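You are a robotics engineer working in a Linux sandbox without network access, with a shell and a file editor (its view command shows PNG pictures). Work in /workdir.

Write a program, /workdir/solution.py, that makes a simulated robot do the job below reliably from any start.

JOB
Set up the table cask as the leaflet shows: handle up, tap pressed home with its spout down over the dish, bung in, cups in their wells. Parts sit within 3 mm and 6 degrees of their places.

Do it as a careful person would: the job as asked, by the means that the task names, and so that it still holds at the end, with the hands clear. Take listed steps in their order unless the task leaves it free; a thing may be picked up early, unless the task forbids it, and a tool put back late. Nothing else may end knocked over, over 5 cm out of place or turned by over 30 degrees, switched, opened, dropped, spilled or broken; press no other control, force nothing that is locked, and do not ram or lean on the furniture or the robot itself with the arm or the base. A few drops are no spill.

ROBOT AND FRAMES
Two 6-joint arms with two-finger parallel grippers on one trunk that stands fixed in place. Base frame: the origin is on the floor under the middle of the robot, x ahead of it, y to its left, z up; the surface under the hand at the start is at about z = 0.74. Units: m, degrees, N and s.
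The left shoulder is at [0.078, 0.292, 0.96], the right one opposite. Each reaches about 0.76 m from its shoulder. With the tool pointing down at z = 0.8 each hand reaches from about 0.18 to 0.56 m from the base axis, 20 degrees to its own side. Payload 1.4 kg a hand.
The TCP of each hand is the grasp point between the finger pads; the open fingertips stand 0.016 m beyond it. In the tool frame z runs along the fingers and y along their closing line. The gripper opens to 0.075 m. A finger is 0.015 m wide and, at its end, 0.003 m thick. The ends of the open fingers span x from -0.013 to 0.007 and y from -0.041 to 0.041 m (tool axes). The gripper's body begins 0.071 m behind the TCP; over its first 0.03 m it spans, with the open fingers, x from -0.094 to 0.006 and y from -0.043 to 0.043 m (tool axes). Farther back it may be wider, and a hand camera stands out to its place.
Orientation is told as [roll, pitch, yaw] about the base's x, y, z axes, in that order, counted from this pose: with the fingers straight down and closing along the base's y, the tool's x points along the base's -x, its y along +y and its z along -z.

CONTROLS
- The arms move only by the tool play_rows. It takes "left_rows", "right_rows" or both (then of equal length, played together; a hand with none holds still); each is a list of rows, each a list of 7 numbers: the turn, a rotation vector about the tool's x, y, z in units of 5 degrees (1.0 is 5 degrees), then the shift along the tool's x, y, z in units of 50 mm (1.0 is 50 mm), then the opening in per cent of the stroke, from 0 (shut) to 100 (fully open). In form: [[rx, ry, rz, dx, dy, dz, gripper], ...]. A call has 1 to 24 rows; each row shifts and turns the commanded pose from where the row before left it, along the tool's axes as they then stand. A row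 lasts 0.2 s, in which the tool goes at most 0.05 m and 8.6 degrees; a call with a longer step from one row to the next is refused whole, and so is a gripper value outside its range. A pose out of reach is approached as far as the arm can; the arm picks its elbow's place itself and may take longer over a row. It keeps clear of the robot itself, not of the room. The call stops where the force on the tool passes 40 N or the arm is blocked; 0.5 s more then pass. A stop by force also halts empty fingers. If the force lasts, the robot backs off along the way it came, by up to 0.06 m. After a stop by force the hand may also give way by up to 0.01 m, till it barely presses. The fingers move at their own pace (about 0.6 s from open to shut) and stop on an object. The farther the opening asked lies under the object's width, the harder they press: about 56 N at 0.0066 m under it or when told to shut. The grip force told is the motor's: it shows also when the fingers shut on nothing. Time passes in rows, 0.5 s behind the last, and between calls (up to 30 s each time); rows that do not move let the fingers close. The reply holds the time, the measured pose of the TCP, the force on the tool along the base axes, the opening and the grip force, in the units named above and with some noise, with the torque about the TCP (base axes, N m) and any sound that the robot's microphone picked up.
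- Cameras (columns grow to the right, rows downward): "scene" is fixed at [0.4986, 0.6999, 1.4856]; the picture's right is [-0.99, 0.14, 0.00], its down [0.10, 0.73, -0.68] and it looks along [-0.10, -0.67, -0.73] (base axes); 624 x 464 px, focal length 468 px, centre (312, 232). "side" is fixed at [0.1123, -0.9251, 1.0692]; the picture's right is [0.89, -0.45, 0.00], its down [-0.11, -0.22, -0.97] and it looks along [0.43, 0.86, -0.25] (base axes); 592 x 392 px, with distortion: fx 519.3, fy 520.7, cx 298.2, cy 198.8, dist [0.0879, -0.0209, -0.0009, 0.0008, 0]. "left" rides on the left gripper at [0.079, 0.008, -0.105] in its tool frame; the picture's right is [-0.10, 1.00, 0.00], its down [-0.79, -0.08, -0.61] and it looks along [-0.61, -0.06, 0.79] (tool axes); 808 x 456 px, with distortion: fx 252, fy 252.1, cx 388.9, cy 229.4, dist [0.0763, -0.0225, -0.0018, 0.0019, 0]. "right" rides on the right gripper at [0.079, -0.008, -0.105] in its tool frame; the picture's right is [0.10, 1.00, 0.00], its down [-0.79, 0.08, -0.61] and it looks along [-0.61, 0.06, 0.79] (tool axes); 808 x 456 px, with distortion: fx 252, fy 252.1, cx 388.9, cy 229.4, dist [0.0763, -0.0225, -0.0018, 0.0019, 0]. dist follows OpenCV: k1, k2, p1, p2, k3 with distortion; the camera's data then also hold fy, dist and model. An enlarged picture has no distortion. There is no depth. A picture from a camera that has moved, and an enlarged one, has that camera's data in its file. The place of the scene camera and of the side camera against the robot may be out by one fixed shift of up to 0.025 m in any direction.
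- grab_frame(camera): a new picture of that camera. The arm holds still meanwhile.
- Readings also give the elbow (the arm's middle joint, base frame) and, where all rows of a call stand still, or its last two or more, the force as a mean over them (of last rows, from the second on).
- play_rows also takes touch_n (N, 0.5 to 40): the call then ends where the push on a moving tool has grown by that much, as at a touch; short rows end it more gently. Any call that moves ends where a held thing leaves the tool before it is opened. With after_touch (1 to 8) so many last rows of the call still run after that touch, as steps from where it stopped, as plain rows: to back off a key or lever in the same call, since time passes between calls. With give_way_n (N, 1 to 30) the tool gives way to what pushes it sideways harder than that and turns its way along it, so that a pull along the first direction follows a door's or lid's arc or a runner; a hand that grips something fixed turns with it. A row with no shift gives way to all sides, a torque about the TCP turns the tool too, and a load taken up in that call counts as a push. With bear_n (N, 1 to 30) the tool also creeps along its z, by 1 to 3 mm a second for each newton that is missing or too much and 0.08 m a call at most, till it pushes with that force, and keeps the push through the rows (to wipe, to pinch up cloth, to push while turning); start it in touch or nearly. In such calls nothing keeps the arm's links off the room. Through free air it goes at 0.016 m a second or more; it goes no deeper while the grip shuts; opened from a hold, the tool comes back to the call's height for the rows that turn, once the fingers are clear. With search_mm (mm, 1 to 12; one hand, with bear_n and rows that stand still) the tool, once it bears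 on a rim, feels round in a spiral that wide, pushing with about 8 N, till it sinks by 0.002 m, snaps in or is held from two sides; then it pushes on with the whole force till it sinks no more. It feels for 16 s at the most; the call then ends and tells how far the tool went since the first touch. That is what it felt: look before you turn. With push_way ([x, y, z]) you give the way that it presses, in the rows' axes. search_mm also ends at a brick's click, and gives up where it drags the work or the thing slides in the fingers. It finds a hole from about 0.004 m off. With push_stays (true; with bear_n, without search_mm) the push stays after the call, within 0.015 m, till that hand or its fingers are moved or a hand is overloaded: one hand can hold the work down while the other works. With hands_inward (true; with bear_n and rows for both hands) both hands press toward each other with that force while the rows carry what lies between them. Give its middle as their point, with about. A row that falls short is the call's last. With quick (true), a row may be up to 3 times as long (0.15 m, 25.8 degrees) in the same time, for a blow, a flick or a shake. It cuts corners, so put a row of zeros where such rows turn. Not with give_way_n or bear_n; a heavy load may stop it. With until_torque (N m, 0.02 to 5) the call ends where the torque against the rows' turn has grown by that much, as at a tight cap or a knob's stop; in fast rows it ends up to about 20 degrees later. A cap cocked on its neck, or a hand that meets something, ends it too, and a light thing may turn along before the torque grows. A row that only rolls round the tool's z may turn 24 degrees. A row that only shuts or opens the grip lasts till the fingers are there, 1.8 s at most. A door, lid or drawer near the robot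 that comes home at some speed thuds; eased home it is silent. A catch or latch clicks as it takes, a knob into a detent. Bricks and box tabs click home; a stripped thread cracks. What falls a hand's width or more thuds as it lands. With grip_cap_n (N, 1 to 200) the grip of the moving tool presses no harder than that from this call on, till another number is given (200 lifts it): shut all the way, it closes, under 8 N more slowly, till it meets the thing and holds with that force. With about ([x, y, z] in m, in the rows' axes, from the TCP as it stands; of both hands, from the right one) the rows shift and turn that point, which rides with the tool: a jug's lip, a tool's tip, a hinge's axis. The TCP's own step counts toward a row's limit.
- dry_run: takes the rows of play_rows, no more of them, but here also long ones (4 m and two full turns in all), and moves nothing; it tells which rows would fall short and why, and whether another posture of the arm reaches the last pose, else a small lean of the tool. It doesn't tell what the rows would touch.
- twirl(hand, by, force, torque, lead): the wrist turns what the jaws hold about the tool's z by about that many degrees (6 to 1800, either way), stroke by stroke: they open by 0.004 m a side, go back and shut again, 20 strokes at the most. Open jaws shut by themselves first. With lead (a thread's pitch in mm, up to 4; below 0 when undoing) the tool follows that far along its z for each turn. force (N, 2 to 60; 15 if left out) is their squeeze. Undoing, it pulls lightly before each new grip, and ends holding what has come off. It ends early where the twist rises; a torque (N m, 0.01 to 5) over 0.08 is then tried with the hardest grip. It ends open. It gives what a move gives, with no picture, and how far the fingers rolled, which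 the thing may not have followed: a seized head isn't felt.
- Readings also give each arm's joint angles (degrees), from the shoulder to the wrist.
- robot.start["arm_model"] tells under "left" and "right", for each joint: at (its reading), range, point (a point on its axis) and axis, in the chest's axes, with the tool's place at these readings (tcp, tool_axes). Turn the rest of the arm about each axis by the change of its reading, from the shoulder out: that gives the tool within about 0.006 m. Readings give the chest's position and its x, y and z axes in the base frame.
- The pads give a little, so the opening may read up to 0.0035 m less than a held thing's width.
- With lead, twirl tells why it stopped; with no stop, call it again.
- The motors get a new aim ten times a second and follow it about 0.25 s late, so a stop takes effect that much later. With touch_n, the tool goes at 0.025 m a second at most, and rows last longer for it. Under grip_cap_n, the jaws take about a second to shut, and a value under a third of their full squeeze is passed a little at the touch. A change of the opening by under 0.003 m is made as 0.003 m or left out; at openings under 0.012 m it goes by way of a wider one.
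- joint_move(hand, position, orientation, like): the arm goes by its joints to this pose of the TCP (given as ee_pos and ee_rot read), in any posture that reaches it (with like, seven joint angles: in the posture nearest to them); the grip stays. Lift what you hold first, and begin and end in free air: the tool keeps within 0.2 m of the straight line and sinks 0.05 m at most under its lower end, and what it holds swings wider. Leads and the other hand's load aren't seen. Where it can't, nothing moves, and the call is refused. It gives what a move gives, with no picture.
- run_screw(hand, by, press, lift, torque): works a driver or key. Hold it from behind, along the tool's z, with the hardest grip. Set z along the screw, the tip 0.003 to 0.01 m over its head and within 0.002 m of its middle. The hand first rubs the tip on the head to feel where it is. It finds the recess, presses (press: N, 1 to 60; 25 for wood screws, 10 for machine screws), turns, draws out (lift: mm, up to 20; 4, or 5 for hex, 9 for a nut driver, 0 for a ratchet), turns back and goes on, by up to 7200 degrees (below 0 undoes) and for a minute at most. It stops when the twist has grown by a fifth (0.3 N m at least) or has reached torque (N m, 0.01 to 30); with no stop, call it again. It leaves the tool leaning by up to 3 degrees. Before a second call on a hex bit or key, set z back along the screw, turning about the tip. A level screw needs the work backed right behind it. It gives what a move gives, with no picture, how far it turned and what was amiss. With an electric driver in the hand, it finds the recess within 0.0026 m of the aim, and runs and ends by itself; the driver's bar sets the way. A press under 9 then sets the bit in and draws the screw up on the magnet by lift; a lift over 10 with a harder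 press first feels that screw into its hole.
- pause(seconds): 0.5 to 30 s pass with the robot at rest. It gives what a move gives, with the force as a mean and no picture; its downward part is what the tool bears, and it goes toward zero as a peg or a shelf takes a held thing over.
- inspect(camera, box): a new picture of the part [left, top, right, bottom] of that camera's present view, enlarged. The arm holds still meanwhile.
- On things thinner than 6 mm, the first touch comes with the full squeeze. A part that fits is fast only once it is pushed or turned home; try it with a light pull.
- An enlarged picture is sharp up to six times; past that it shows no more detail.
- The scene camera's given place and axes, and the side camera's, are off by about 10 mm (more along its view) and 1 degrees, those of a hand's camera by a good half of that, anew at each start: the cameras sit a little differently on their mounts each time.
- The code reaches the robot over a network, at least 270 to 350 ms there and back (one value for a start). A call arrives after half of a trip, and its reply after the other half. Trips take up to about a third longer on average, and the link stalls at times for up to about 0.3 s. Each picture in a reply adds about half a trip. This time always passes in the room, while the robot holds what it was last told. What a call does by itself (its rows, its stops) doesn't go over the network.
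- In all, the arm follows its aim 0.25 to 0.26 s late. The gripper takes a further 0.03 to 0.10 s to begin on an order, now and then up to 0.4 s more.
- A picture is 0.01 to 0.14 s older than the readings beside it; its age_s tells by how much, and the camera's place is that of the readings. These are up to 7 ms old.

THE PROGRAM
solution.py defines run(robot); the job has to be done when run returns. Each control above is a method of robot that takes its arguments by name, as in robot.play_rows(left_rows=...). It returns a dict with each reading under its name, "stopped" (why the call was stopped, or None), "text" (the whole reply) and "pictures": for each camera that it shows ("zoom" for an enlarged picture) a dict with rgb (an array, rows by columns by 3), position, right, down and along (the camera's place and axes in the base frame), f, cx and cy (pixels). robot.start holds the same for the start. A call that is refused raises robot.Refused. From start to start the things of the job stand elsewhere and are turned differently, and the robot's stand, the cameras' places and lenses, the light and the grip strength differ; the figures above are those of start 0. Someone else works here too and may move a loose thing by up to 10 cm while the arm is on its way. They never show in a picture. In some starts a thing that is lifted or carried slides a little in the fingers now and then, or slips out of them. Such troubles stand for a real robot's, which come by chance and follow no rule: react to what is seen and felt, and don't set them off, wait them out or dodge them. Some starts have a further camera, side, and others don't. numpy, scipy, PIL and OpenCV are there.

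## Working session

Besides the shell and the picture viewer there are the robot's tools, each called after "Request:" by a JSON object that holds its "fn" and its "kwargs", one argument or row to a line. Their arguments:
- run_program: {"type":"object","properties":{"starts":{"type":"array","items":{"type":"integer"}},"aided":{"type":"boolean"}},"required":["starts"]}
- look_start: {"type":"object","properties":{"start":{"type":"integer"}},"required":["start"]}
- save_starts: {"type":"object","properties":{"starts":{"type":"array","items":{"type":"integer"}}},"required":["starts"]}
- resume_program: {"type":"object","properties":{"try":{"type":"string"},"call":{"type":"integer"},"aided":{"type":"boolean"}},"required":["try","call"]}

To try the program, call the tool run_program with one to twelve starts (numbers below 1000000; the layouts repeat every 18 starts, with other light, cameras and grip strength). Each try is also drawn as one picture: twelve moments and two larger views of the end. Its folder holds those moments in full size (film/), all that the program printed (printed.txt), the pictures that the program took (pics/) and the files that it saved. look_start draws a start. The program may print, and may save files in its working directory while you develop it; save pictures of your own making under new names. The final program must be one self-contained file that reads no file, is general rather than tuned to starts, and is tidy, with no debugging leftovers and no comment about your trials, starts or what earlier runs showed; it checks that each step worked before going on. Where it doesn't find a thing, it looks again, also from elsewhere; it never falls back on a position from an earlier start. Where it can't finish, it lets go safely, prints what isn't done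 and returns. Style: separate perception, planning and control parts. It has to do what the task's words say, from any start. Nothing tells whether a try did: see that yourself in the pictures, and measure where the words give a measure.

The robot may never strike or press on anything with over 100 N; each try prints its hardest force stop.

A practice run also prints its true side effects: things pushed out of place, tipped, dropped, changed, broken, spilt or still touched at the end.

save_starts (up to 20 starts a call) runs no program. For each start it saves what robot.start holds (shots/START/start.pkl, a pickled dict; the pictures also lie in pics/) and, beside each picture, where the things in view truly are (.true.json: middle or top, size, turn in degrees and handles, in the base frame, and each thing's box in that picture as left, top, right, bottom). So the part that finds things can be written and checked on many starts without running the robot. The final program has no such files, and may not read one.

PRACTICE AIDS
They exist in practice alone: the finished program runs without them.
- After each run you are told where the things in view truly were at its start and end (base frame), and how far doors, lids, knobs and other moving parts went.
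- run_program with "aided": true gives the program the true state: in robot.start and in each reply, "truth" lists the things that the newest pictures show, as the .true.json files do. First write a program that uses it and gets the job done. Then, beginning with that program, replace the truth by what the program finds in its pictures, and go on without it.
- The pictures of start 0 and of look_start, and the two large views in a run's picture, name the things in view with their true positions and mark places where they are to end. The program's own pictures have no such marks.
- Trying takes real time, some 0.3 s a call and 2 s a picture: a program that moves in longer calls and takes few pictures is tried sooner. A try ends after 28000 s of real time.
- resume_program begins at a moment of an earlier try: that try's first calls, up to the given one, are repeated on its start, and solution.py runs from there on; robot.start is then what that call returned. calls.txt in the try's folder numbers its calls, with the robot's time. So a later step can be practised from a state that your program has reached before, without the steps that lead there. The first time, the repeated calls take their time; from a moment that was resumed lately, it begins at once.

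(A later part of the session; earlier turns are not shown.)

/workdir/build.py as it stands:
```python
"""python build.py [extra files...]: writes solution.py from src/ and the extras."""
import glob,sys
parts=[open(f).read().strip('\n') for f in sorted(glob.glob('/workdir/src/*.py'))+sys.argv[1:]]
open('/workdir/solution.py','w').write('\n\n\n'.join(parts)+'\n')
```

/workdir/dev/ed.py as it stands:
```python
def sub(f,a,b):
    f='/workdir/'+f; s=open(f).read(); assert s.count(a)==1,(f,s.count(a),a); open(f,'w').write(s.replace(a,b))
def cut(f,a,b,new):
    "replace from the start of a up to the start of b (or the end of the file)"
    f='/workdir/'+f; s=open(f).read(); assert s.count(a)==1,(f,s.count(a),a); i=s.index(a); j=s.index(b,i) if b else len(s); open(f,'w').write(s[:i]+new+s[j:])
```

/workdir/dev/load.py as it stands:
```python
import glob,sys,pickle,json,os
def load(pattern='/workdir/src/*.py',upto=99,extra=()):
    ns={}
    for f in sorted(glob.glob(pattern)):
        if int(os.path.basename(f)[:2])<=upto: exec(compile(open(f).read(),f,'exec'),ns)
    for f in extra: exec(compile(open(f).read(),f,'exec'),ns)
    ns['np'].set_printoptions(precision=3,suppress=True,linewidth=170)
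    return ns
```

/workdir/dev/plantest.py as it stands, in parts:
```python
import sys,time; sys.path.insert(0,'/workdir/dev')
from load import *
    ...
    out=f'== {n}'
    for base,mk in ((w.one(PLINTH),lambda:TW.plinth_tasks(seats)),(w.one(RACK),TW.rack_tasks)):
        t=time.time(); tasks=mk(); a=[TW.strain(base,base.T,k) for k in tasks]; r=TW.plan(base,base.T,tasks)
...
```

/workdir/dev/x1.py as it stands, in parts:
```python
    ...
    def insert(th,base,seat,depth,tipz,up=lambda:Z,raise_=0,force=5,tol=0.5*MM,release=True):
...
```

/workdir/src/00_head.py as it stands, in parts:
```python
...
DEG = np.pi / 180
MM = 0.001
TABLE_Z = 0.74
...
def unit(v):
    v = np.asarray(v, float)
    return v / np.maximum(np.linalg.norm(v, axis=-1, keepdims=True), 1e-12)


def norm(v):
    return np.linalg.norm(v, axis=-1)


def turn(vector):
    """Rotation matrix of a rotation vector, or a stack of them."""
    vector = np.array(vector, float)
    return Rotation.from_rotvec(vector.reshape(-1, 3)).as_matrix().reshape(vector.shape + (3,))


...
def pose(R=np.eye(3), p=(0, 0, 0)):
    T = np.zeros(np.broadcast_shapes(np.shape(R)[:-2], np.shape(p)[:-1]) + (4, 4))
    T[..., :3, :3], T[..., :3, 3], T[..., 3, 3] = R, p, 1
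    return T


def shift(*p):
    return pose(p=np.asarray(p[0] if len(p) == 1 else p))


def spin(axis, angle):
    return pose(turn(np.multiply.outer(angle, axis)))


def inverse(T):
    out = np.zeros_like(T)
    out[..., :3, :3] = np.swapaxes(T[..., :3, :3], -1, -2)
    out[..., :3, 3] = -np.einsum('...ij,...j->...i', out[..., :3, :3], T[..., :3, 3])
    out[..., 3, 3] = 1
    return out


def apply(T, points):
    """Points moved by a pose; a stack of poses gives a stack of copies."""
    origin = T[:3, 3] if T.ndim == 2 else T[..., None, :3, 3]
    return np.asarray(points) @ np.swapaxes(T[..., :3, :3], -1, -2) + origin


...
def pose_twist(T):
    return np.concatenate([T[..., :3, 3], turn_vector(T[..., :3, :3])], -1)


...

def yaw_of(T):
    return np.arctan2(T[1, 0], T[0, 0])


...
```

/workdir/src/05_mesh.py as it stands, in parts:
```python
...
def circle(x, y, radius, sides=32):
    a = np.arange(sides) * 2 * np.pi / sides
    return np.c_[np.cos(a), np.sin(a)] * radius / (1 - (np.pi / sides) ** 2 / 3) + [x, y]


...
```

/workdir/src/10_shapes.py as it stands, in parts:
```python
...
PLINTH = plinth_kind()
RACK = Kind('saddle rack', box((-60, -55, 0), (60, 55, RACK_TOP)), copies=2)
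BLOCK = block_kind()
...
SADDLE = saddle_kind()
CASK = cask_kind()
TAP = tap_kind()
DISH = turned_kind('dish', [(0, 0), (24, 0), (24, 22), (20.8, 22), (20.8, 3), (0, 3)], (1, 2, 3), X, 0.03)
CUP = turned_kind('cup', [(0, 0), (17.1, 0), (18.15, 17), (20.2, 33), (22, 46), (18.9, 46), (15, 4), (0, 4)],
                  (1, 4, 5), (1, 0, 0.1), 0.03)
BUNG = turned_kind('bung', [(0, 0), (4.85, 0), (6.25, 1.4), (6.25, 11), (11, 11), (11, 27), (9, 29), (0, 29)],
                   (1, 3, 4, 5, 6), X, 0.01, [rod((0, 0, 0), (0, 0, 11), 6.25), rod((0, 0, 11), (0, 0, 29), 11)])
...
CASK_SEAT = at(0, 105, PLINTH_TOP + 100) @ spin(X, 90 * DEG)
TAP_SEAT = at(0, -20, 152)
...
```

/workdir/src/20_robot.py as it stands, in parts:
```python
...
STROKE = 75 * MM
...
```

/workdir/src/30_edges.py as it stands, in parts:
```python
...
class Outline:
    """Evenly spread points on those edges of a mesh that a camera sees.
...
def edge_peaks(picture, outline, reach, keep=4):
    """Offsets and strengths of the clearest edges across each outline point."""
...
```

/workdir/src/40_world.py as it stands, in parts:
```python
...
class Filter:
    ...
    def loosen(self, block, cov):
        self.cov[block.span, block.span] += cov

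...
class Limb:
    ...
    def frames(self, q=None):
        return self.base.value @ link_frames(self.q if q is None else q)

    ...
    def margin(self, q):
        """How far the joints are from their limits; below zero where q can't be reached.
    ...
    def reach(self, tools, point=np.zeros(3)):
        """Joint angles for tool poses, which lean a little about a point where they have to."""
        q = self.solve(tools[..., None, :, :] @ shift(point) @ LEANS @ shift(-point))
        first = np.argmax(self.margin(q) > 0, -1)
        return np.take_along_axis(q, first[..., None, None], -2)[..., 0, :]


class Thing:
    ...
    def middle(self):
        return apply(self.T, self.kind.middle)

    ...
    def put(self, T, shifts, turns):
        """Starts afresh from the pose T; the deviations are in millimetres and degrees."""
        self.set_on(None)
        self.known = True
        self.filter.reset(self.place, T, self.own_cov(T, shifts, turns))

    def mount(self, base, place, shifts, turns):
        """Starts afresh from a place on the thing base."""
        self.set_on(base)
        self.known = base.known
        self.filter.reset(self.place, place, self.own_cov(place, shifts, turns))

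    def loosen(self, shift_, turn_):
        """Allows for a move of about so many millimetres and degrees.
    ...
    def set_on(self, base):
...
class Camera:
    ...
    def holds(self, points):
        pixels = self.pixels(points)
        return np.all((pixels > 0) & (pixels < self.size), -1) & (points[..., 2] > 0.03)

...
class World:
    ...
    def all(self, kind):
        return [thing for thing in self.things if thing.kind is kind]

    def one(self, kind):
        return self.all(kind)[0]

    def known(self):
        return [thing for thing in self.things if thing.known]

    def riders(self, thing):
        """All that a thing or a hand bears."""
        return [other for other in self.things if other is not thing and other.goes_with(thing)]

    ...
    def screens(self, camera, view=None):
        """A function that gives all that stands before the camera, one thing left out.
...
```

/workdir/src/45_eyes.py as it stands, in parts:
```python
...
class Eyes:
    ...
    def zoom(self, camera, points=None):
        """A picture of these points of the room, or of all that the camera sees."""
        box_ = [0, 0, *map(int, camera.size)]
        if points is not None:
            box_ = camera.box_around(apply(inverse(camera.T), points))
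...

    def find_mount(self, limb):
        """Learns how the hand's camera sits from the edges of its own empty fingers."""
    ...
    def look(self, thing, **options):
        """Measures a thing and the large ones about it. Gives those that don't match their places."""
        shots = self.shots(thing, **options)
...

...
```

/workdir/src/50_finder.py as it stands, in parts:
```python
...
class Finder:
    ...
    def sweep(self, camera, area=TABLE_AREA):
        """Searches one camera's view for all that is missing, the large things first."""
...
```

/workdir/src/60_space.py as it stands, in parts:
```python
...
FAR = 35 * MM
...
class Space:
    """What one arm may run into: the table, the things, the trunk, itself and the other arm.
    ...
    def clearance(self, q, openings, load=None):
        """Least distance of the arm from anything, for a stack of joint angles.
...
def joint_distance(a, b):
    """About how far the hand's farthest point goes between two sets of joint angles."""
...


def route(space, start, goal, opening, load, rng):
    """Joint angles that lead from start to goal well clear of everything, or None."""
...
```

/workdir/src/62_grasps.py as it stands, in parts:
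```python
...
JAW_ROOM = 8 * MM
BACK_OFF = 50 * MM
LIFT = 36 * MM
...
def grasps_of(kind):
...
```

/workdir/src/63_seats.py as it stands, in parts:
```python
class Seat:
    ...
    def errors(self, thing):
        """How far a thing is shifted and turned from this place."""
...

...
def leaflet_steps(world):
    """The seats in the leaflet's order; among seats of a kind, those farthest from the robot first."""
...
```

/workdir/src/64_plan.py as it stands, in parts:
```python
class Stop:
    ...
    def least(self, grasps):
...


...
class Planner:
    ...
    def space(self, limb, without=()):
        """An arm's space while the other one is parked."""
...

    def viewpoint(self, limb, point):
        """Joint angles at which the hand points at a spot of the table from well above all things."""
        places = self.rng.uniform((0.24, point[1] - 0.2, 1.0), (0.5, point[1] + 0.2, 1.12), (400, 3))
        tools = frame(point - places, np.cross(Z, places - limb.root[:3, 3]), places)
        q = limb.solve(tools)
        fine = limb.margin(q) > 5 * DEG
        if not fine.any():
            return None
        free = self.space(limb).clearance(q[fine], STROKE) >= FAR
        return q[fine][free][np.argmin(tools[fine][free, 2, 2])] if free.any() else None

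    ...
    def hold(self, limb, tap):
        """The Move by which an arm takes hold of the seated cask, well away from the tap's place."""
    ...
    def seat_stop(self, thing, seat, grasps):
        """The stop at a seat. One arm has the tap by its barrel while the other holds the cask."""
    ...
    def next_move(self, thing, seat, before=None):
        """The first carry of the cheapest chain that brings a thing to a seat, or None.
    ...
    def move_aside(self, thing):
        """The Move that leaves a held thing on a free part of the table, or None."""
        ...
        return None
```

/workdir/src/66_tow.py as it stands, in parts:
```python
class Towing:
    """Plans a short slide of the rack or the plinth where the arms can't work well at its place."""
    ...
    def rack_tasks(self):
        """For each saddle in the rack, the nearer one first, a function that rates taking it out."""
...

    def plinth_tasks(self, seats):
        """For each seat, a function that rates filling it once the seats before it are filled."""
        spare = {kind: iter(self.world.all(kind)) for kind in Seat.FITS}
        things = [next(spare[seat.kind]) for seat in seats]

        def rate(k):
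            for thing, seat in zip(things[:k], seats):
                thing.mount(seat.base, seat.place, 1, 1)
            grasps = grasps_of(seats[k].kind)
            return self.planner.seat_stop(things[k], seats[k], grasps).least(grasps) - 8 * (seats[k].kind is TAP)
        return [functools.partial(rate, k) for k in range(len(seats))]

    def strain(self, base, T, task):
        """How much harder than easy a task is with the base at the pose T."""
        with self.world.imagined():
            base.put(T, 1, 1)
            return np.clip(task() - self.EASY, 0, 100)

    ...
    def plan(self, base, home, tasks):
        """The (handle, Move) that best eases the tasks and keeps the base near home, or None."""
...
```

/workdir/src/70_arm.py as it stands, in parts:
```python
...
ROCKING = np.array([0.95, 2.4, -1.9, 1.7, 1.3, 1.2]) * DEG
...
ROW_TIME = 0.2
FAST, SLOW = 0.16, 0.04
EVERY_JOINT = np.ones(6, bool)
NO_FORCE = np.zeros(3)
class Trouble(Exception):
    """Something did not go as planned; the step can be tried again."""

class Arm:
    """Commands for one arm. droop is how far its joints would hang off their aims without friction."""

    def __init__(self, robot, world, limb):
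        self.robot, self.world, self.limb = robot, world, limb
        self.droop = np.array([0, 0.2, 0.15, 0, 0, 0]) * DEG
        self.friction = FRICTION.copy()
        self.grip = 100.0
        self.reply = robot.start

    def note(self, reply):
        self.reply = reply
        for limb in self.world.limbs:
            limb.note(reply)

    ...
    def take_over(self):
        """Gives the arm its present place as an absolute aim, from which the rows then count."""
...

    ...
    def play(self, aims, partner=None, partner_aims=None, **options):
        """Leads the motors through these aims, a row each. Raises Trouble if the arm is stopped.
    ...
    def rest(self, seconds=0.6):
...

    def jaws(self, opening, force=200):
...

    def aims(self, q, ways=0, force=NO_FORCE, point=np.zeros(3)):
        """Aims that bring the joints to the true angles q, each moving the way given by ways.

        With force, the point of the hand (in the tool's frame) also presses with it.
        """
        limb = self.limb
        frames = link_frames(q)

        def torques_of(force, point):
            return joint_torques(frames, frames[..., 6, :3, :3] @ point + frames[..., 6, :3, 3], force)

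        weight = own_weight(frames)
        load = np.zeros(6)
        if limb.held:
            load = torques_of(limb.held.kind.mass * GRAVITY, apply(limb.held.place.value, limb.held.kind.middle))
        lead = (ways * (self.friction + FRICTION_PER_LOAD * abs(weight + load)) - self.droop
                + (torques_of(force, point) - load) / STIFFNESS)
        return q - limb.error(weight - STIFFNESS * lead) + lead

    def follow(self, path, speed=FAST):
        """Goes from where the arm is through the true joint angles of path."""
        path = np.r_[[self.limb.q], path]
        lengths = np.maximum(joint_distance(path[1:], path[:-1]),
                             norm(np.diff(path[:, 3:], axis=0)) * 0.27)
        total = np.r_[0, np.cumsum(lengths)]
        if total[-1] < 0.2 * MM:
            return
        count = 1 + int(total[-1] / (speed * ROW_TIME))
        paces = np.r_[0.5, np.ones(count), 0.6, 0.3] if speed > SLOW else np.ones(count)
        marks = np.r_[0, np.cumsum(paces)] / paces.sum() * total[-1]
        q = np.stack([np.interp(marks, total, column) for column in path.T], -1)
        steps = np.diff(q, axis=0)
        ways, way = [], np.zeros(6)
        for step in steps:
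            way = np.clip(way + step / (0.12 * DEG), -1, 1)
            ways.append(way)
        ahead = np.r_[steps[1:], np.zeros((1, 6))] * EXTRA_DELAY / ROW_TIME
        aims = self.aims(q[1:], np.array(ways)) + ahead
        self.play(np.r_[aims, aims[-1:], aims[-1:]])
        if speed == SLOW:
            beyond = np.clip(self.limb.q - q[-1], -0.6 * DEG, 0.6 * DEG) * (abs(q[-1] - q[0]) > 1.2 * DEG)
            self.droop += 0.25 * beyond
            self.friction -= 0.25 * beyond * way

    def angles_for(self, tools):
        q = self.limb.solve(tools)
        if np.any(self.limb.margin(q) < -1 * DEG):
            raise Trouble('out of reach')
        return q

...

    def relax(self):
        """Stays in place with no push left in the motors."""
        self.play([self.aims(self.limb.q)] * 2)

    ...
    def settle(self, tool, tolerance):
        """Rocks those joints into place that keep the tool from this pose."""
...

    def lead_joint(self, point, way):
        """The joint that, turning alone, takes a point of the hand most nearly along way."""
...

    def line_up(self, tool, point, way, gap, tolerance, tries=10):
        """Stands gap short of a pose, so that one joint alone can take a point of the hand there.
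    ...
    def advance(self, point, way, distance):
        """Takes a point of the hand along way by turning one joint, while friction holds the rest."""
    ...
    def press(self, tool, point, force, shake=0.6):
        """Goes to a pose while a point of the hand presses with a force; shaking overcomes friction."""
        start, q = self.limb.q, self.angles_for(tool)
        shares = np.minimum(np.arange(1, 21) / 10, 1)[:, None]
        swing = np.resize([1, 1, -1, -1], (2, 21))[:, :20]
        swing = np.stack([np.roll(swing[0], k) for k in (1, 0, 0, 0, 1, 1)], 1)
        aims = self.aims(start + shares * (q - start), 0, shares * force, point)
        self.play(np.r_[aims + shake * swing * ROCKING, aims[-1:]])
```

```bash
cd /workdir && python - <<'E'
import sys; sys.path.insert(0,'/workdir/dev')
from ed import *
sub('src/70_arm.py','''    """Commands for one arm. droop is how far its joints would hang off their aims without friction."""
''','''    """Commands for one arm.

    droop is how far its joints would hang off their aims without friction. exit is the way back to
    free air while the hand is at work among things.
    """
''')
sub('src/70_arm.py','''        self.reply = robot.start

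    def note(self, reply):
        self.reply = reply
''','''        self.exit = None

    def note(self, reply):
''')
sub('src/70_arm.py','''    def follow(self, path, speed=FAST):
        """Goes from where the arm is through the true joint angles of path."""''','''    def follow(self, path, speed=FAST, force=NO_FORCE):
        """Goes from where the arm is through the true joint angles of path, pushing with force."""''')
sub('src/70_arm.py','aims = self.aims(q[1:], np.array(ways)) + ahead','aims = self.aims(q[1:], np.array(ways), force) + ahead')
cut('src/70_arm.py','    def angles_for','    def relax','''    def angles_for(self, tools, point=np.zeros(3)):
        q = self.limb.reach(tools, point)
        if np.any(self.limb.margin(q) < -1 * DEG):
            raise Trouble('out of reach')
        return q

    def glide(self, tool, speed=SLOW, force=NO_FORCE):
        """Goes the straight way to a pose of the tool."""
        start = self.limb.T
        move = pose_twist(inverse(start) @ tool)
        shares = np.linspace(0, 1, 3 + int(norm(move[:3]) / (10 * MM)))[1:, None]
        self.follow(self.angles_for(start @ pose(turn(shares * move[3:]), shares * move[:3])), speed, force)

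    def withdraw(self, distance):
        """Goes back along exit, as far as the arm can."""
        way, self.exit = self.exit, None
        for share in (1, 0.7, 0.4):
            tool = shift(way * distance * share) @ self.limb.T
            if self.limb.margin(self.limb.reach(tool)) > 0:
                return self.glide(tool)

''')
sub('src/70_arm.py','''        limb = self.limb
        lead = self.lead_joint(point, way)
        others =''','''        limb = self.limb
        tool = limb.frames(self.angles_for(tool, point))[6]
        lead = self.lead_joint(point, way)
        others =''')
sub('src/70_arm.py','start, q = self.limb.q, self.angles_for(tool)','start, q = self.limb.q, self.angles_for(tool, point)')
sub('src/70_arm.py','FAST, SLOW = 0.16, 0.04','FAST, SLOW, GENTLE = 0.16, 0.04, 0.03')
sub('src/64_plan.py','free = self.space(limb).clearance(q[fine], STROKE) >= FAR','free = Space(self.world, limb).clearance(q[fine], STROKE) >= FAR')
E
cat > src/74_hands.py <<'E'


# ======================================================================================
# Control: taking, carrying, seating and leaving things
# ======================================================================================

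GRIP_FORCES = {CUP: 30, DISH: 30}
TOW_FORCES = {PLINTH: (200, 4), RACK: (12, 1)}  # grip and pull
STAND_OFF = 9 * MM


class Hands:
    def __init__(self, robot, world, eyes, planner):
        self.world, self.eyes, self.planner = world, eyes, planner
        self.arms = {limb: Arm(robot, world, limb) for limb in world.limbs}

    def travel(self, limb, q):
        load = [apply(inverse(limb.T) @ thing.T, thing.kind.points) for thing in self.world.riders(limb)]
        path = route(Space(self.world, limb), limb.q, q, limb.opening,
                     np.concatenate(load) if load else None, self.planner.rng)
        if path is None:
            raise Trouble('no way there')
        self.arms[limb].follow(path[1:])

    def park(self, limb):
        q = self.planner.park(limb)
        if joint_distance(limb.q, q) > 30 * MM:
            self.travel(limb, q)

    def see(self, thing, **options):
        """Measures a thing. Raises Strayed if it, or a large one near it, is not at its place."""
        for other in self.eyes.look(thing, **options):
            if other in self.eyes.look(other):
                raise Strayed(other)

    def grasp(self, thing, move, force=200):
        """Shuts the jaws on a thing."""
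        limb = move.limb
        arm = self.arms[limb]

        def tool(back):
            return shift(move.take_way * back) @ thing.T @ move.grasp

        arm.jaws(move.opening)
        self.travel(limb, arm.angles_for(tool(BACK_OFF)))
        self.see(thing)
        if not thing.limb and far_apart(move.start, thing.T, 20 * MM, 12 * DEG):
            raise Trouble(f'the {thing.kind.name} has moved')
        arm.exit = move.take_way
        arm.glide(tool(0.4 * BACK_OFF))
        self.see(thing, cameras=[self.world.hand_cameras[limb]])
        arm.glide(tool(0))
        arm.settle(tool(0), 2 * MM)
        arm.jaws(0, force)
        arm.rest()
        if not 0.7 * move.width - 3 * MM < limb.opening < move.width + 3 * MM:
            raise Trouble(f'the jaws missed the {thing.kind.name}')

    def pick(self, thing, move):
        """Takes a thing from where it is, which may be the other hand."""
        limb, giver = move.limb, thing.limb
        arm = self.arms[limb]
        if not giver:
            self.park(self.world.other(limb))
        self.grasp(thing, move, GRIP_FORCES.get(thing.kind, 200))
        if giver:
            self.arms[giver].jaws(giver.opening + 2 * JAW_ROOM + 2 * MM)
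        thing.set_on(limb)
        thing.loosen(1.5, 3)
        arm.exit = giver.T[:3, 2] if giver else Z
        arm.withdraw(LIFT)
        if giver:
            self.park(giver)
        self.see(thing)

    def release(self, limb, way, base=None):
        """Opens the hand and draws it back; what it held now rests on base, or on the table."""
        arm, thing = self.arms[limb], limb.held
        if thing:
            thing.set_on(limb if base is None else base)
            thing.loosen(1, 2)
            thing.set_on(base)
        arm.exit = way
        arm.jaws(limb.opening + 2 * JAW_ROOM + 2 * MM)
        arm.withdraw(BACK_OFF)

    def check_grip(self, thing, move):
        self.see(thing, spot=move.goal[:3, 3])
        if far_apart(inverse(move.grasp), thing.place.value, 4 * MM, 7 * DEG):
            raise Trouble(f'the {thing.kind.name} has slid in the fingers')

    def put_down(self, thing, move):
        """Leaves a held thing on the table, or holds it out for the other hand."""
        limb = thing.limb
        arm = self.arms[limb]

        def tool(height):
            return shift(Z * height) @ move.goal @ inverse(thing.place.value)

        self.park(self.world.other(limb))
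        self.travel(limb, arm.angles_for(tool(0 if move.in_air else LIFT)))
        if move.in_air:
            return self.see(thing)
        self.check_grip(thing, move)
        arm.exit = Z
        arm.glide(tool(-3 * MM), GENTLE)
        arm.relax()
        self.release(limb, move.leave_way)
        self.see(thing)

    def tow(self, base, handle, move):
        """Slides a base over the table by the thing handle, which is the base itself or stands in it."""
        limb = move.limb
        arm = self.arms[limb]
        grip, pull = TOW_FORCES[base.kind]
        self.park(self.world.other(limb))
        self.grasp(handle, move, grip)
        goal = move.goal @ inverse(handle.T) @ base.T
        held = inverse(limb.T) @ base.T
        for _ in range(3):
            tool = goal @ inverse(base.T) @ limb.T
            arm.glide(tool, GENTLE, pull * unit(tool[:3, 3] - limb.T[:3, 3]))
            arm.relax()
            T = limb.T @ held
            base.put(shift(*T[:2, 3], TABLE_Z) @ spin(Z, yaw_of(T)), (3, 3, 0.5), (0.5, 0.5, 3))
            self.see(base)
            held = inverse(limb.T) @ base.T
            if not far_apart(base.T, goal, 5 * MM, 2.5 * DEG):
                break
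        self.release(limb, move.leave_way)
        base.loosen(1, 1)
        self.see(base)


class Seating:
    """Puts the thing that a hand holds into its seat."""

    def __init__(self, hands, thing, seat, move):
        self.hands, self.thing, self.seat, self.move = hands, thing, seat, move
        self.limb = thing.limb
        self.arm = hands.arms[self.limb]
        self.place = inverse(seat.base.T) @ shift(-seat.up * seat.loose) @ move.goal

    def tool(self, height):
        return shift(self.seat.up * height) @ self.seat.base.T @ self.place @ inverse(self.thing.place.value)

    @property
    def tip(self):
        return apply(self.thing.place.value, self.seat.tip)

    @property
    def height(self):
        return self.seat.height(self.thing)

    def see(self):
        self.hands.see(self.thing, spot=apply(self.seat.T, self.seat.tip))

    def approach(self):
        self.hands.travel(self.limb, self.arm.angles_for(self.tool(LIFT)))
        self.hands.check_grip(self.thing, self.move)
        if far_apart(self.move.goal, self.seat.base.T @ self.place, 20 * MM, 8 * DEG):
            raise Trouble(f'the {self.seat.base.kind.name} has moved')
        self.arm.exit = self.seat.up

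    def enter(self):
        """Lines the thing up before the mouth of its seat and leads it a little way in."""
        arm, seat = self.arm, self.seat
        arm.glide(self.tool(seat.depth + STAND_OFF))
        for _ in range(6):
            arm.line_up(self.tool(seat.depth), self.tip, -seat.up, STAND_OFF, seat.slack)
            self.hands.check_grip(self.thing, self.move)
            if arm.line_up(self.tool(seat.depth), self.tip, -seat.up, STAND_OFF, seat.slack, 0) < 1.3 * seat.slack:
                break
        arm.advance(self.tip, -seat.up, self.height - max(seat.depth - 4 * MM, 0))

    def look_after_push(self):
        self.thing.loosen(0.3, 1)
        self.seat.base.loosen(0.5, 0.4)
        self.see()

    def push_home(self):
        """Presses ever harder while the thing goes in. Tells whether it got far enough."""
        seat = self.seat
        for force in seat.forces:
            self.arm.press(self.tool(0), self.tip, -force * seat.up)
            self.arm.relax()
            self.look_after_push()
            if self.height < seat.loose / 2 + 0.6 * MM or self.height > seat.depth - 1.5 * MM:
                break
        return self.height < seat.loose + 1.8 * MM

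    def run(self):
        self.hands.park(self.hands.world.other(self.limb))
        self.approach()
        for _ in range(4):
            self.enter()
            if self.push_home():
                self.hands.release(self.limb, self.move.leave_way, self.seat.base)
                return self.hands.see(self.thing)
        raise Trouble(f'the {self.thing.kind.name} does not go in')


class Tapping(Seating):
    """Presses the tap home while the other hand holds the cask down in its saddles and against it."""

    PAD = np.array([0, 0, 9]) * MM
    MOST_DOWN = 26

    def __init__(self, hands, thing, seat, move):
        super().__init__(hands, thing, seat, move)
        self.helper = hands.arms[hands.world.other(self.limb)]
        self.hold = hands.planner.hold(self.helper.limb, thing)
        self.held_at = None

    def helper_aims(self, force):
        """The helper bears the push, and presses down enough that this doesn't tip the cask."""
        point = apply(self.hold.grasp, self.PAD)
        lever = (point[1] - TAP_SEAT[1, 3]) / (112 * MM - point[2])
        down = min(3 + force * lever, self.MOST_DOWN)
        return self.helper.aims(self.held_at, 0, self.seat.up * min(force, down / lever) - down * Z, self.PAD)

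    def push_home(self):
        arm, seat = self.arm, self.seat
        cradle = seat.needs[0]
        swing = 0.5 * np.repeat([0, 1, -1, 1, -1, 0], 2)[:, None] * ROCKING
        for force in seat.forces:
            q = arm.angles_for(self.tool(max(self.height - 1 * MM, 0)), self.tip)
            arm.play(arm.aims(q, 0, -force * seat.up, self.tip) + swing,
                     self.helper, [self.helper_aims(force)] * len(swing))
            self.look_after_push()
            if self.height < 0.5 * MM or cradle.errors(seat.base)[0] > 12 * MM:
                break
        arm.play(np.linspace(self.limb.aim, arm.aims(self.limb.q), 8),
                 self.helper, np.linspace(self.helper.limb.aim, self.helper_aims(0), 8))
        self.look_after_push()
        return self.height < 1.8 * MM

    def run(self):
        hands, cask = self.hands, self.seat.base
        if self.hold is None:
            raise Trouble('no way to hold the cask')
        hands.park(self.limb)
        hands.grasp(cask, self.hold)
        cask.loosen(1, 1)
        hands.see(cask)
        self.held_at = self.helper.limb.q
        self.helper.play([self.helper_aims(0)] * 2)
        self.approach()
        for _ in range(3):
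            self.enter()
            if self.push_home():
                break
        else:
            raise Trouble('the tap does not go in')
        hands.release(self.limb, self.move.leave_way, cask)
        self.helper.relax()
        hands.release(self.helper.limb, self.hold.leave_way)
        cask.loosen(1, 1)
        hands.see(cask)
        hands.see(self.thing)
E
cat > src/80_job.py <<'E'


# ======================================================================================
# The job
# ======================================================================================

LOOKOUTS = [(0.5, 0.25), (0.5, -0.25), (0.62, 0.45), (0.62, -0.45), (0.3, 0.3), (0.3, -0.3), (0.68, 0.1),
            (0.68, -0.1), (0.35, 0.05), (0.45, 0.55), (0.45, -0.55)]
TRIES = 8


class Job:
    def __init__(self, robot):
        self.robot = robot
        self.world = World(robot.start)
        self.eyes = Eyes(robot, self.world)
        self.finder = Finder(self.world, self.eyes)
        self.planner = Planner(self.world)
        self.towing = Towing(self.world, self.planner)
        self.hands = Hands(robot, self.world, self.eyes, self.planner)
        self.seats = []
        self.homes = {}

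    def missing(self):
        return [thing for thing in self.world.things if not thing.known]

    def look_out(self, x, y):
        """Points the nearer free hand at a spot of the table. Gives its camera, or None."""
        point = np.array([x, y, TABLE_Z])
        for limb in sorted(self.world.limbs, key=lambda limb: norm(limb.root[:3, 3] - point)):
            q = None if limb.held else self.planner.viewpoint(limb, point)
            if q is not None:
                self.hands.arms[limb].jaws(STROKE)
                self.hands.travel(limb, q)
                return self.world.hand_cameras[limb]
        return None

    def search(self, spots=()):
        """Looks for all that is missing: from where the cameras are, then from over spots of the table."""
        for camera in self.world.cameras:
            if self.missing():
                self.finder.sweep(camera)
        for spot in [*spots, *LOOKOUTS]:
            if not self.missing():
                break
            camera = self.look_out(*spot)
            if camera:
                self.finder.sweep(camera)
                self.hands.park(camera.limb)
        for base in map(self.world.one, (PLINTH, RACK)):
            if base.known:
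                self.homes.setdefault(base, base.T)

    def survey(self):
        for limb, arm in self.hands.arms.items():
            self.eyes.find_mount(limb)
            arm.take_over()
        for spot in LOOKOUTS[:2]:
            self.look_out(*spot)
        self.search()

    def find_again(self, thing):
        spot = thing.middle[:2]
        if thing.limb:
            self.hands.release(thing.limb, Z)
        thing.set_on(None)
        for lost in [thing, *self.world.riders(thing)]:
            lost.known = False
        self.homes.pop(thing, None)
        self.search([spot])
        for seat in self.seats:
            if seat.holds(thing, 3):
                thing.set_on(seat.base)

    def recover(self, trouble):
        """Gets both hands into free air, and what is known back in step with the room."""
        for limb, arm in self.hands.arms.items():
            if arm.exit is not None:
                arm.relax()
                if not limb.held:
                    arm.jaws(limb.opening + 2 * JAW_ROOM)
                arm.withdraw(LIFT)
        strayed = [trouble.thing] if isinstance(trouble, Strayed) else []
        for limb in self.world.limbs:
            if limb.held and limb.held not in strayed and limb.held in self.eyes.look(limb.held):
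                strayed.append(limb.held)
        for thing in strayed:
            self.find_again(thing)

    def attempt(self, step, *arguments):
        """Runs a step and tells whether it went through; if not, makes ready for another try."""
        trouble = None
        for _ in range(4):
            try:
                self.recover(trouble) if trouble else step(*arguments)
                return trouble is None
            except (Trouble, self.robot.Refused) as error:
                trouble = error
        return False

    def filler(self, seat):
        return next((thing for thing in self.world.all(seat.kind) if seat.holds(thing)), None)

    def make_room(self, base):
        """Slides the plinth or the rack a little if its work is out of easy reach."""
        tasks = (self.towing.rack_tasks() if base.kind is RACK else
                 self.towing.plinth_tasks(self.seats, [seat for seat in self.seats if not self.filler(seat)]))
        tow = self.towing.plan(base, self.homes[base], tasks)
        if tow:
            self.empty_hands()
            self.hands.tow(base, *tow)

    def empty_hands(self, but=None):
        for limb in self.world.limbs:
            if limb.held and limb.held is not but:
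                move = self.planner.move_aside(limb.held)
                if move is None:
                    raise Trouble(f'no room for the {limb.held.kind.name}')
                self.hands.put_down(limb.held, move)

    def choose(self, seat):
        """The thing for a seat: one in a hand or half in the seat, else the handiest spare one."""
        spare = [thing for thing in self.world.all(seat.kind)
                 if thing.known and not any(other.holds(thing, 4) for other in self.seats if other is not seat)]
        return min(spare, default=None, key=lambda thing: (
            not thing.limb, not seat.holds(thing, 8),
            thing.T[0, 3] if seat.kind is SADDLE else norm(thing.middle - seat.T[:3, 3])))

    def fill(self, seat):
        thing, move = self.choose(seat), None
        if thing is None:
            self.search()
            raise Trouble(f'no {seat.kind.name} in sight')
        self.empty_hands(but=thing)
        for _ in range(8):
            move = self.planner.next_move(thing, seat, move)
            if move is None:
                self.make_room(thing.base if thing.base is self.world.one(RACK) else self.world.one(PLINTH))
                raise Trouble(f'no way to bring the {thing.kind.name}')
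            if thing.limb is not move.limb:
                self.hands.pick(thing, move)
            elif move.via:
                self.hands.put_down(thing, move)
            else:
                return (Tapping if seat.kind is TAP else Seating)(self.hands, thing, seat, move).run()

    def review(self):
        """Measures every seated thing once more, with both hands looking down on the plinth."""
        x, y = self.world.one(PLINTH).middle[:2]
        for limb in self.world.limbs:
            self.hands.park(limb)
        self.look_out(x, y)
        for thing in self.world.riders(self.world.one(PLINTH)):
            self.hands.see(thing)

    def assemble(self):
        tries = dict.fromkeys(self.seats, 0)
        for _ in range(3):
            while True:
                seat = next((seat for seat in self.seats if not self.filler(seat) and tries[seat] < TRIES
                             and all(map(self.filler, seat.needs))), None)
                if seat is None:
                    break
                tries[seat] += 1
                self.attempt(self.fill, seat)
            self.attempt(self.empty_hands)
            if self.attempt(self.review) and all(self.filler(seat) or tries[seat] >= TRIES for seat in self.seats):
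                break

    def run(self):
        self.attempt(self.survey) or self.attempt(self.search)
        plinth, rack = self.world.one(PLINTH), self.world.one(RACK)
        if not plinth.known:
            return print('Not done: the plinth is nowhere to be seen.')
        self.seats = leaflet_steps(self.world)
        for base in (plinth, rack):
            if base.known:
                self.attempt(self.make_room, base) or self.attempt(self.make_room, base)
        self.assemble()
        for limb in self.world.limbs:
            self.attempt(self.hands.park, limb)
        undone = [seat.kind.name for seat in self.seats if not self.filler(seat)]
        print('Not in place: ' + ', '.join(undone) if undone else 'The cask is set up.')


def run(robot):
    Job(robot).run()
E
python - <<'E'
import sys; sys.path.insert(0,'/workdir/dev')
from ed import *
sub('src/70_arm.py','''class Arm:
''','''class Strayed(Trouble):
    def __init__(self, thing):
        super().__init__(f'the {thing.kind.name} is not where it was')
        self.thing = thing


class Arm:
''')
sub('src/00_head.py','''def yaw_of(T):''','''def far_apart(A, B, shift_, turn_):
    move = pose_twist(inverse(A) @ B)
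    return norm(move[:3]) > shift_ or norm(move[3:]) > turn_


def yaw_of(T):''')
cut('src/66_tow.py','    def plinth_tasks','    def strain','''    def plinth_tasks(self, seats, empty):
        """For each empty seat, a function that rates filling it once those before it are filled."""
        spare = [thing for thing in self.world.things if not any(seat.holds(thing) for seat in seats)]
        things = [spare.pop([thing.kind for thing in spare].index(seat.kind)) for seat in empty]

        def rate(k):
            for thing, seat in zip(things[:k], empty):
                thing.mount(seat.base, seat.place, 1, 1)
            grasps = grasps_of(empty[k].kind)
            return self.planner.seat_stop(things[k], empty[k], grasps).least(grasps) - 8 * (empty[k].kind is TAP)
        return [functools.partial(rate, k) for k in range(len(empty))]

''')
sub('dev/plantest.py','TW.plinth_tasks(seats)','TW.plinth_tasks(seats,seats)')
E
cat > dev/dbg.py <<'E'
import time, traceback
from PIL import Image
np.set_printoptions(precision=3,suppress=True,linewidth=170)
NAMES={'cask plinth':PLINTH,'cask saddle':SADDLE,'table cask':CASK,'wooden bung':BUNG,'drip dish':DISH,'tasting cup':CUP,'brass tap':TAP,'tap block':BLOCK,'saddle rack':RACK}
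class D: job=None; n=0; t=0; calls=0; log=None; reply=None; t0=time.time(); rocks=0
def log(*a):
    if D.log is None: D.log=open('log.txt','w')
    print(f'{D.calls:4d} {D.t:6.0f}',*a,file=D.log,flush=True)
def say(*a): log(*a); print(D.calls,*a)
def tw(A,B): return (pose_twist(inverse(A)@B)/np.repeat([MM,DEG],3)).round(1)
def wrap(cls,name):
    old=getattr(cls,name)
    def deco(f): setattr(cls,name,lambda s,*a,**k:f(lambda:old(s,*a,**k),s,*a,**k))
    return deco
def save(camera,picture,tag=''):
    w=D.job.world; im=np.ascontiguousarray(picture.rgb.copy()); scr=w.screens(camera); C=inverse(camera.T)
    for th in w.known():
        o=Outline(th.kind.mesh,C@th.T,picture,scr(th),300)
        if len(o)==0: continue
        off,st=edge_peaks(picture,o,3); good=(st*np.exp(-0.5*off**2)).max(1)>0.15
        for u,g in zip(o.pixels,good): cv2.circle(im,tuple(np.round(u*16).astype(int)),12,(0,255,0) if g else (255,0,255),-1,cv2.LINE_AA,4)
    Image.fromarray(im).save(f'v{D.calls:04d}{tag}_{camera.name}.jpg',quality=85)
class Proxy:
    def __init__(s,r): s.r=r; s.start=r.start; s.Refused=r.Refused
    def __getattr__(s,k):
        def f(**kw):
            r=getattr(s.r,k)(**kw); D.calls+=1; D.t=r.get('t',D.t)
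            if k!='inspect': D.reply=r
            if r.get('stopped'): say('STOPPED',r['stopped'])
            for l in r['text'].split('\n'):
                if 'sound' in l.lower() or 'heard' in l.lower(): log('SOUND',l[:100])
            return r
        return f
@wrap(Eyes,'track')
def _(old,s,thing,shots,upsets):
    T=thing.T; m=old(); main=len(upsets)>2
    if main and (m is None or m<0.8 or far_apart(T,thing.T,4*MM,6*DEG)) or m==0: log('    track',thing.kind.name,'main' if main else 'mark',m and round(m,2),[c.name for c,_ in shots],tw(T,thing.T))
    if main and m is not None and m<0.7:
        for c,p in shots: save(c,p)
    return m
@wrap(Finder,'identify')
def _(old,s,things,camera,middle):
    th=old(); log('  identify',camera.name,things[-1].kind.name,middle[:2],'->',th and (th.kind.name,th.middle,round(yaw_of(th.T)/DEG),th.T[2,:3].round(1))); return th
@wrap(Job,'survey')
def _(old,s):
    old(); out=''
    for t in s.robot.start.get('truth',[]):
        if t['name'] in NAMES:
            d=[norm((x.middle-t['centre'])[:2]) for x in s.world.all(NAMES[t['name']]) if x.known]
            if not d or min(d)>0.008: out+=f" {t['name']} {d and round(min(d)*1e3)}"
    say('survey missing',[t.kind.name for t in s.missing()],'off:',out)
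    for c in s.world.cameras: save(c,s.eyes.zoom(c),'s')
@wrap(Job,'recover')
def _(old,s,trouble): say('TROUBLE',trouble,'@',[f.name for f in traceback.extract_tb(trouble.__traceback__) if f.name not in('_','<lambda>')][-3:]); return old()
@wrap(Job,'fill')
def _(old,s,seat):
    log('FILL',seat.kind.name,seat.T[:3,3]); old()
    th=min(s.world.all(seat.kind),key=lambda t:seat.errors(t)[0]); e=seat.errors(th); log('  =>',f'{e[0]/MM:.1f} mm {e[1]/DEG:.1f} deg',tw(seat.T,th.T))
    if not seat.holds(th): say('off',seat.kind.name,tw(seat.T,th.T))
@wrap(Planner,'next_move')
def _(old,s,thing,seat,before=None):
    t=time.time(); m=old()
    log('  plan',m and (m.limb.name,''.join('A' if x.giver else 'T' for x in m.via),round(m.cost,1),round(m.width/MM),(m.grasp[:3,3]/MM).round(),m.grasp[:3,2].round(1)),f'{time.time()-t:.0f}s'); return m
@wrap(Hands,'pick')
def _(old,s,thing,move): old(); log('  picked',round(move.limb.opening/MM,1),tw(move.grasp,inverse(thing.place.value)))
@wrap(Hands,'tow')
def _(old,s,base,handle,move):
    T=base.T; g=move.goal@inverse(handle.T)@T; log('TOW',base.kind.name,tw(T,g),move.limb.name,move.width); old(); say('towed',base.kind.name,tw(T,g)[[0,1,5]],'got',tw(T,base.T)[[0,1,5]])
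@wrap(Arm,'rock')
def _(old,s,*a): D.rocks+=1; return old()
@wrap(Arm,'line_up')
def _(old,s,tool,point,way,gap,tol,tries=10):
    n=D.rocks; m=old()
    if tries: D.last=f'    line_up J{s.lead_joint(point,way)+1} {D.rocks-n} rocks {m/MM:.2f}'
    else: log(D.last,f'seen {m/MM:.2f}')
    return m
@wrap(Seating,'look_after_push')
def _(old,s):
    old(); w=s.hands.world; pl=w.one(PLINTH); x=''
    if s.seat.kind is TAP: x=f" cask {tw(pl.T@CASK_SEAT,s.seat.base.T)} sad {[round(float(np.arcsin((inverse(pl.T)@t.T)[1,2])/DEG),1) for t in w.all(SADDLE)]} Fh {D.reply[s.helper.limb.name+'_contact_force']}"
    log('    pushed',tw(s.seat.base.T@s.place,s.thing.T),'F',D.reply[s.limb.name+'_contact_force'],x)
def run(robot):
    D.job=j=Job(Proxy(robot))
    try: j.run()
    finally:
        say('errors',' '.join(f"{s.kind.name[:3]} {min(s.errors(t) for t in j.world.all(s.kind))[0]/MM:.1f}/{min(s.errors(t) for t in j.world.all(s.kind))[1]/DEG:.1f}" for s in j.seats),f't {D.t:.0f} real {time.time()-D.t0:.0f}')
E
python build.py dev/dbg.py && python -c "import solution" ; cat /tmp/a.txt /tmp/b.txt
```

```text
== 2 | plinth [0 0 0 0 0 0 0 0 0 0] 9s | saddle [100 100] tow [-38.   0.] 23 l c10 w15 crowd 0 -> [0 1] 29s
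     sad:l6(0s) sad:l6(0s) dis:l6(0s) cas:rT15(3s) tap:lA29(4s) bun:l4(0s) cup:r4(1s) cup:rT11(4s) cup:r4(1s) cup:r4(1s)
== 6 | plinth [100 1 0 0 2 0 0 0 0 0] tow [-27. -27.] 18 l c5 w14 crowd 0 -> [1 0 0 0 0 0 0 0 0 0] 96s | saddle [100 100] tow [-0.  0.] -23 l c9 w15 crowd 0 -> [0 2] 19s
     sad:l7(0s) sad:l10(0s) dis:l5(0s) cas:r15(3s) tap:lA28(4s) bun:l5(0s) cup:l4(1s) cup:r6(0s) cup:l3(1s) cup:r4(1s)
== 14 | plinth [0 0 1 0 0 0 100 3 0 0] tow [-38.  -0.] 23 l c6 w14 crowd 0 -> [0 0 1 0 0 0 0 4 0 0] 77s | saddle [0 6] tow [ 0. -0.] -12 l c5 w12 crowd 0 -> [0 0] 8s
     sad:l4(0s) sad:l7(0s) dis:l7(1s) cas:r6(1s) tap:lA28(17s) bun:l3(1s) cup:l8(1s) cup:rT17(3s) cup:l4(1s) cup:r4(1s)
== 7 | plinth [0 0 0 0 0 0 100 0 0 0] tow [-19.  -0.] -18 l c5 w14 crowd 0 -> [0 0 0 0 0 0 0 0 0 0] 133s | saddle [3 100] tow [ -0. -19.] -23 l c8 w13 crowd 0 -> [0 4] 26s
     sad:l5(0s) sad:l9(0s) dis:l4(0s) cas:rT30(9s) tap:lTA41(10s) bun:l4(1s) cup:NONE(0s) cup:l8(1s) cup:r4(1s) cup:r4(1s)
== 3 | plinth [100 0 0 0 100 0 0 0 0 0] tow [-19.  -0.] 12 r c7 w14 crowd 0 -> [0 0 0 0 0 0 0 0 0 0] 95s | saddle [0 1] 1s
     sad:l7(0s) sad:l8(0s) dis:r5(1s) cas:rT17(4s) tap:lTA41(9s) bun:l10(0s) cup:r5(1s) cup:l4(1s) cup:r4(1s) cup:r4(1s)
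== 10 | plinth [0 0 0 0 0 0 100 2 0 0] tow [-38.   0.] -18 l c6 w14 crowd 0 -> [0 0 0 0 0 0 3 2 0 0] 81s | saddle [0 100] tow [ 0. -0.] 18 l c5 w12 crowd 0 -> [0 0] 18s
     sad:l4(0s) sad:l5(0s) dis:l4(0s) cas:rT21(4s) tap:lAA42(21s) bun:l5(0s) cup:rT19(4s) cup:l10(1s) cup:r4(1s) cup:r4(1s)
== 11 | plinth [0 0 0 0 0 0 100 0 0 0] tow [-0. -0.] 12 l c5 w14 crowd 0 -> [0 0 0 0 0 0 1 0 0 0] 149s | saddle [0 100] tow [-0.  0.] -18 l c5 w12 crowd 0 -> [0 0] 18s
     sad:l4(0s) sad:l6(0s) dis:l6(0s) cas:rT29(9s) tap:lTAA44(11s) bun:l4(1s) cup:l11(0s) cup:l5(1s) cup:r4(1s) cup:r4(1s)
== 17 | plinth [0 0 0 0 0 0 100 0 0 0] tow [-38.  -0.] 18 l c5 w14 crowd 0 -> [0 0 0 0 0 0 0 0 0 0] 125s | saddle [0 100] tow [ 0. -0.] -23 l c5 w12 crowd 0 -> [0 0] 30s
     sad:l4(0s) sad:l6(0s) dis:l6(0s) cas:rT27(8s) tap:lTA36(7s) bun:l4(1s) cup:l12(0s) cup:r7(0s) cup:r4(1s) cup:r3(1s)
```

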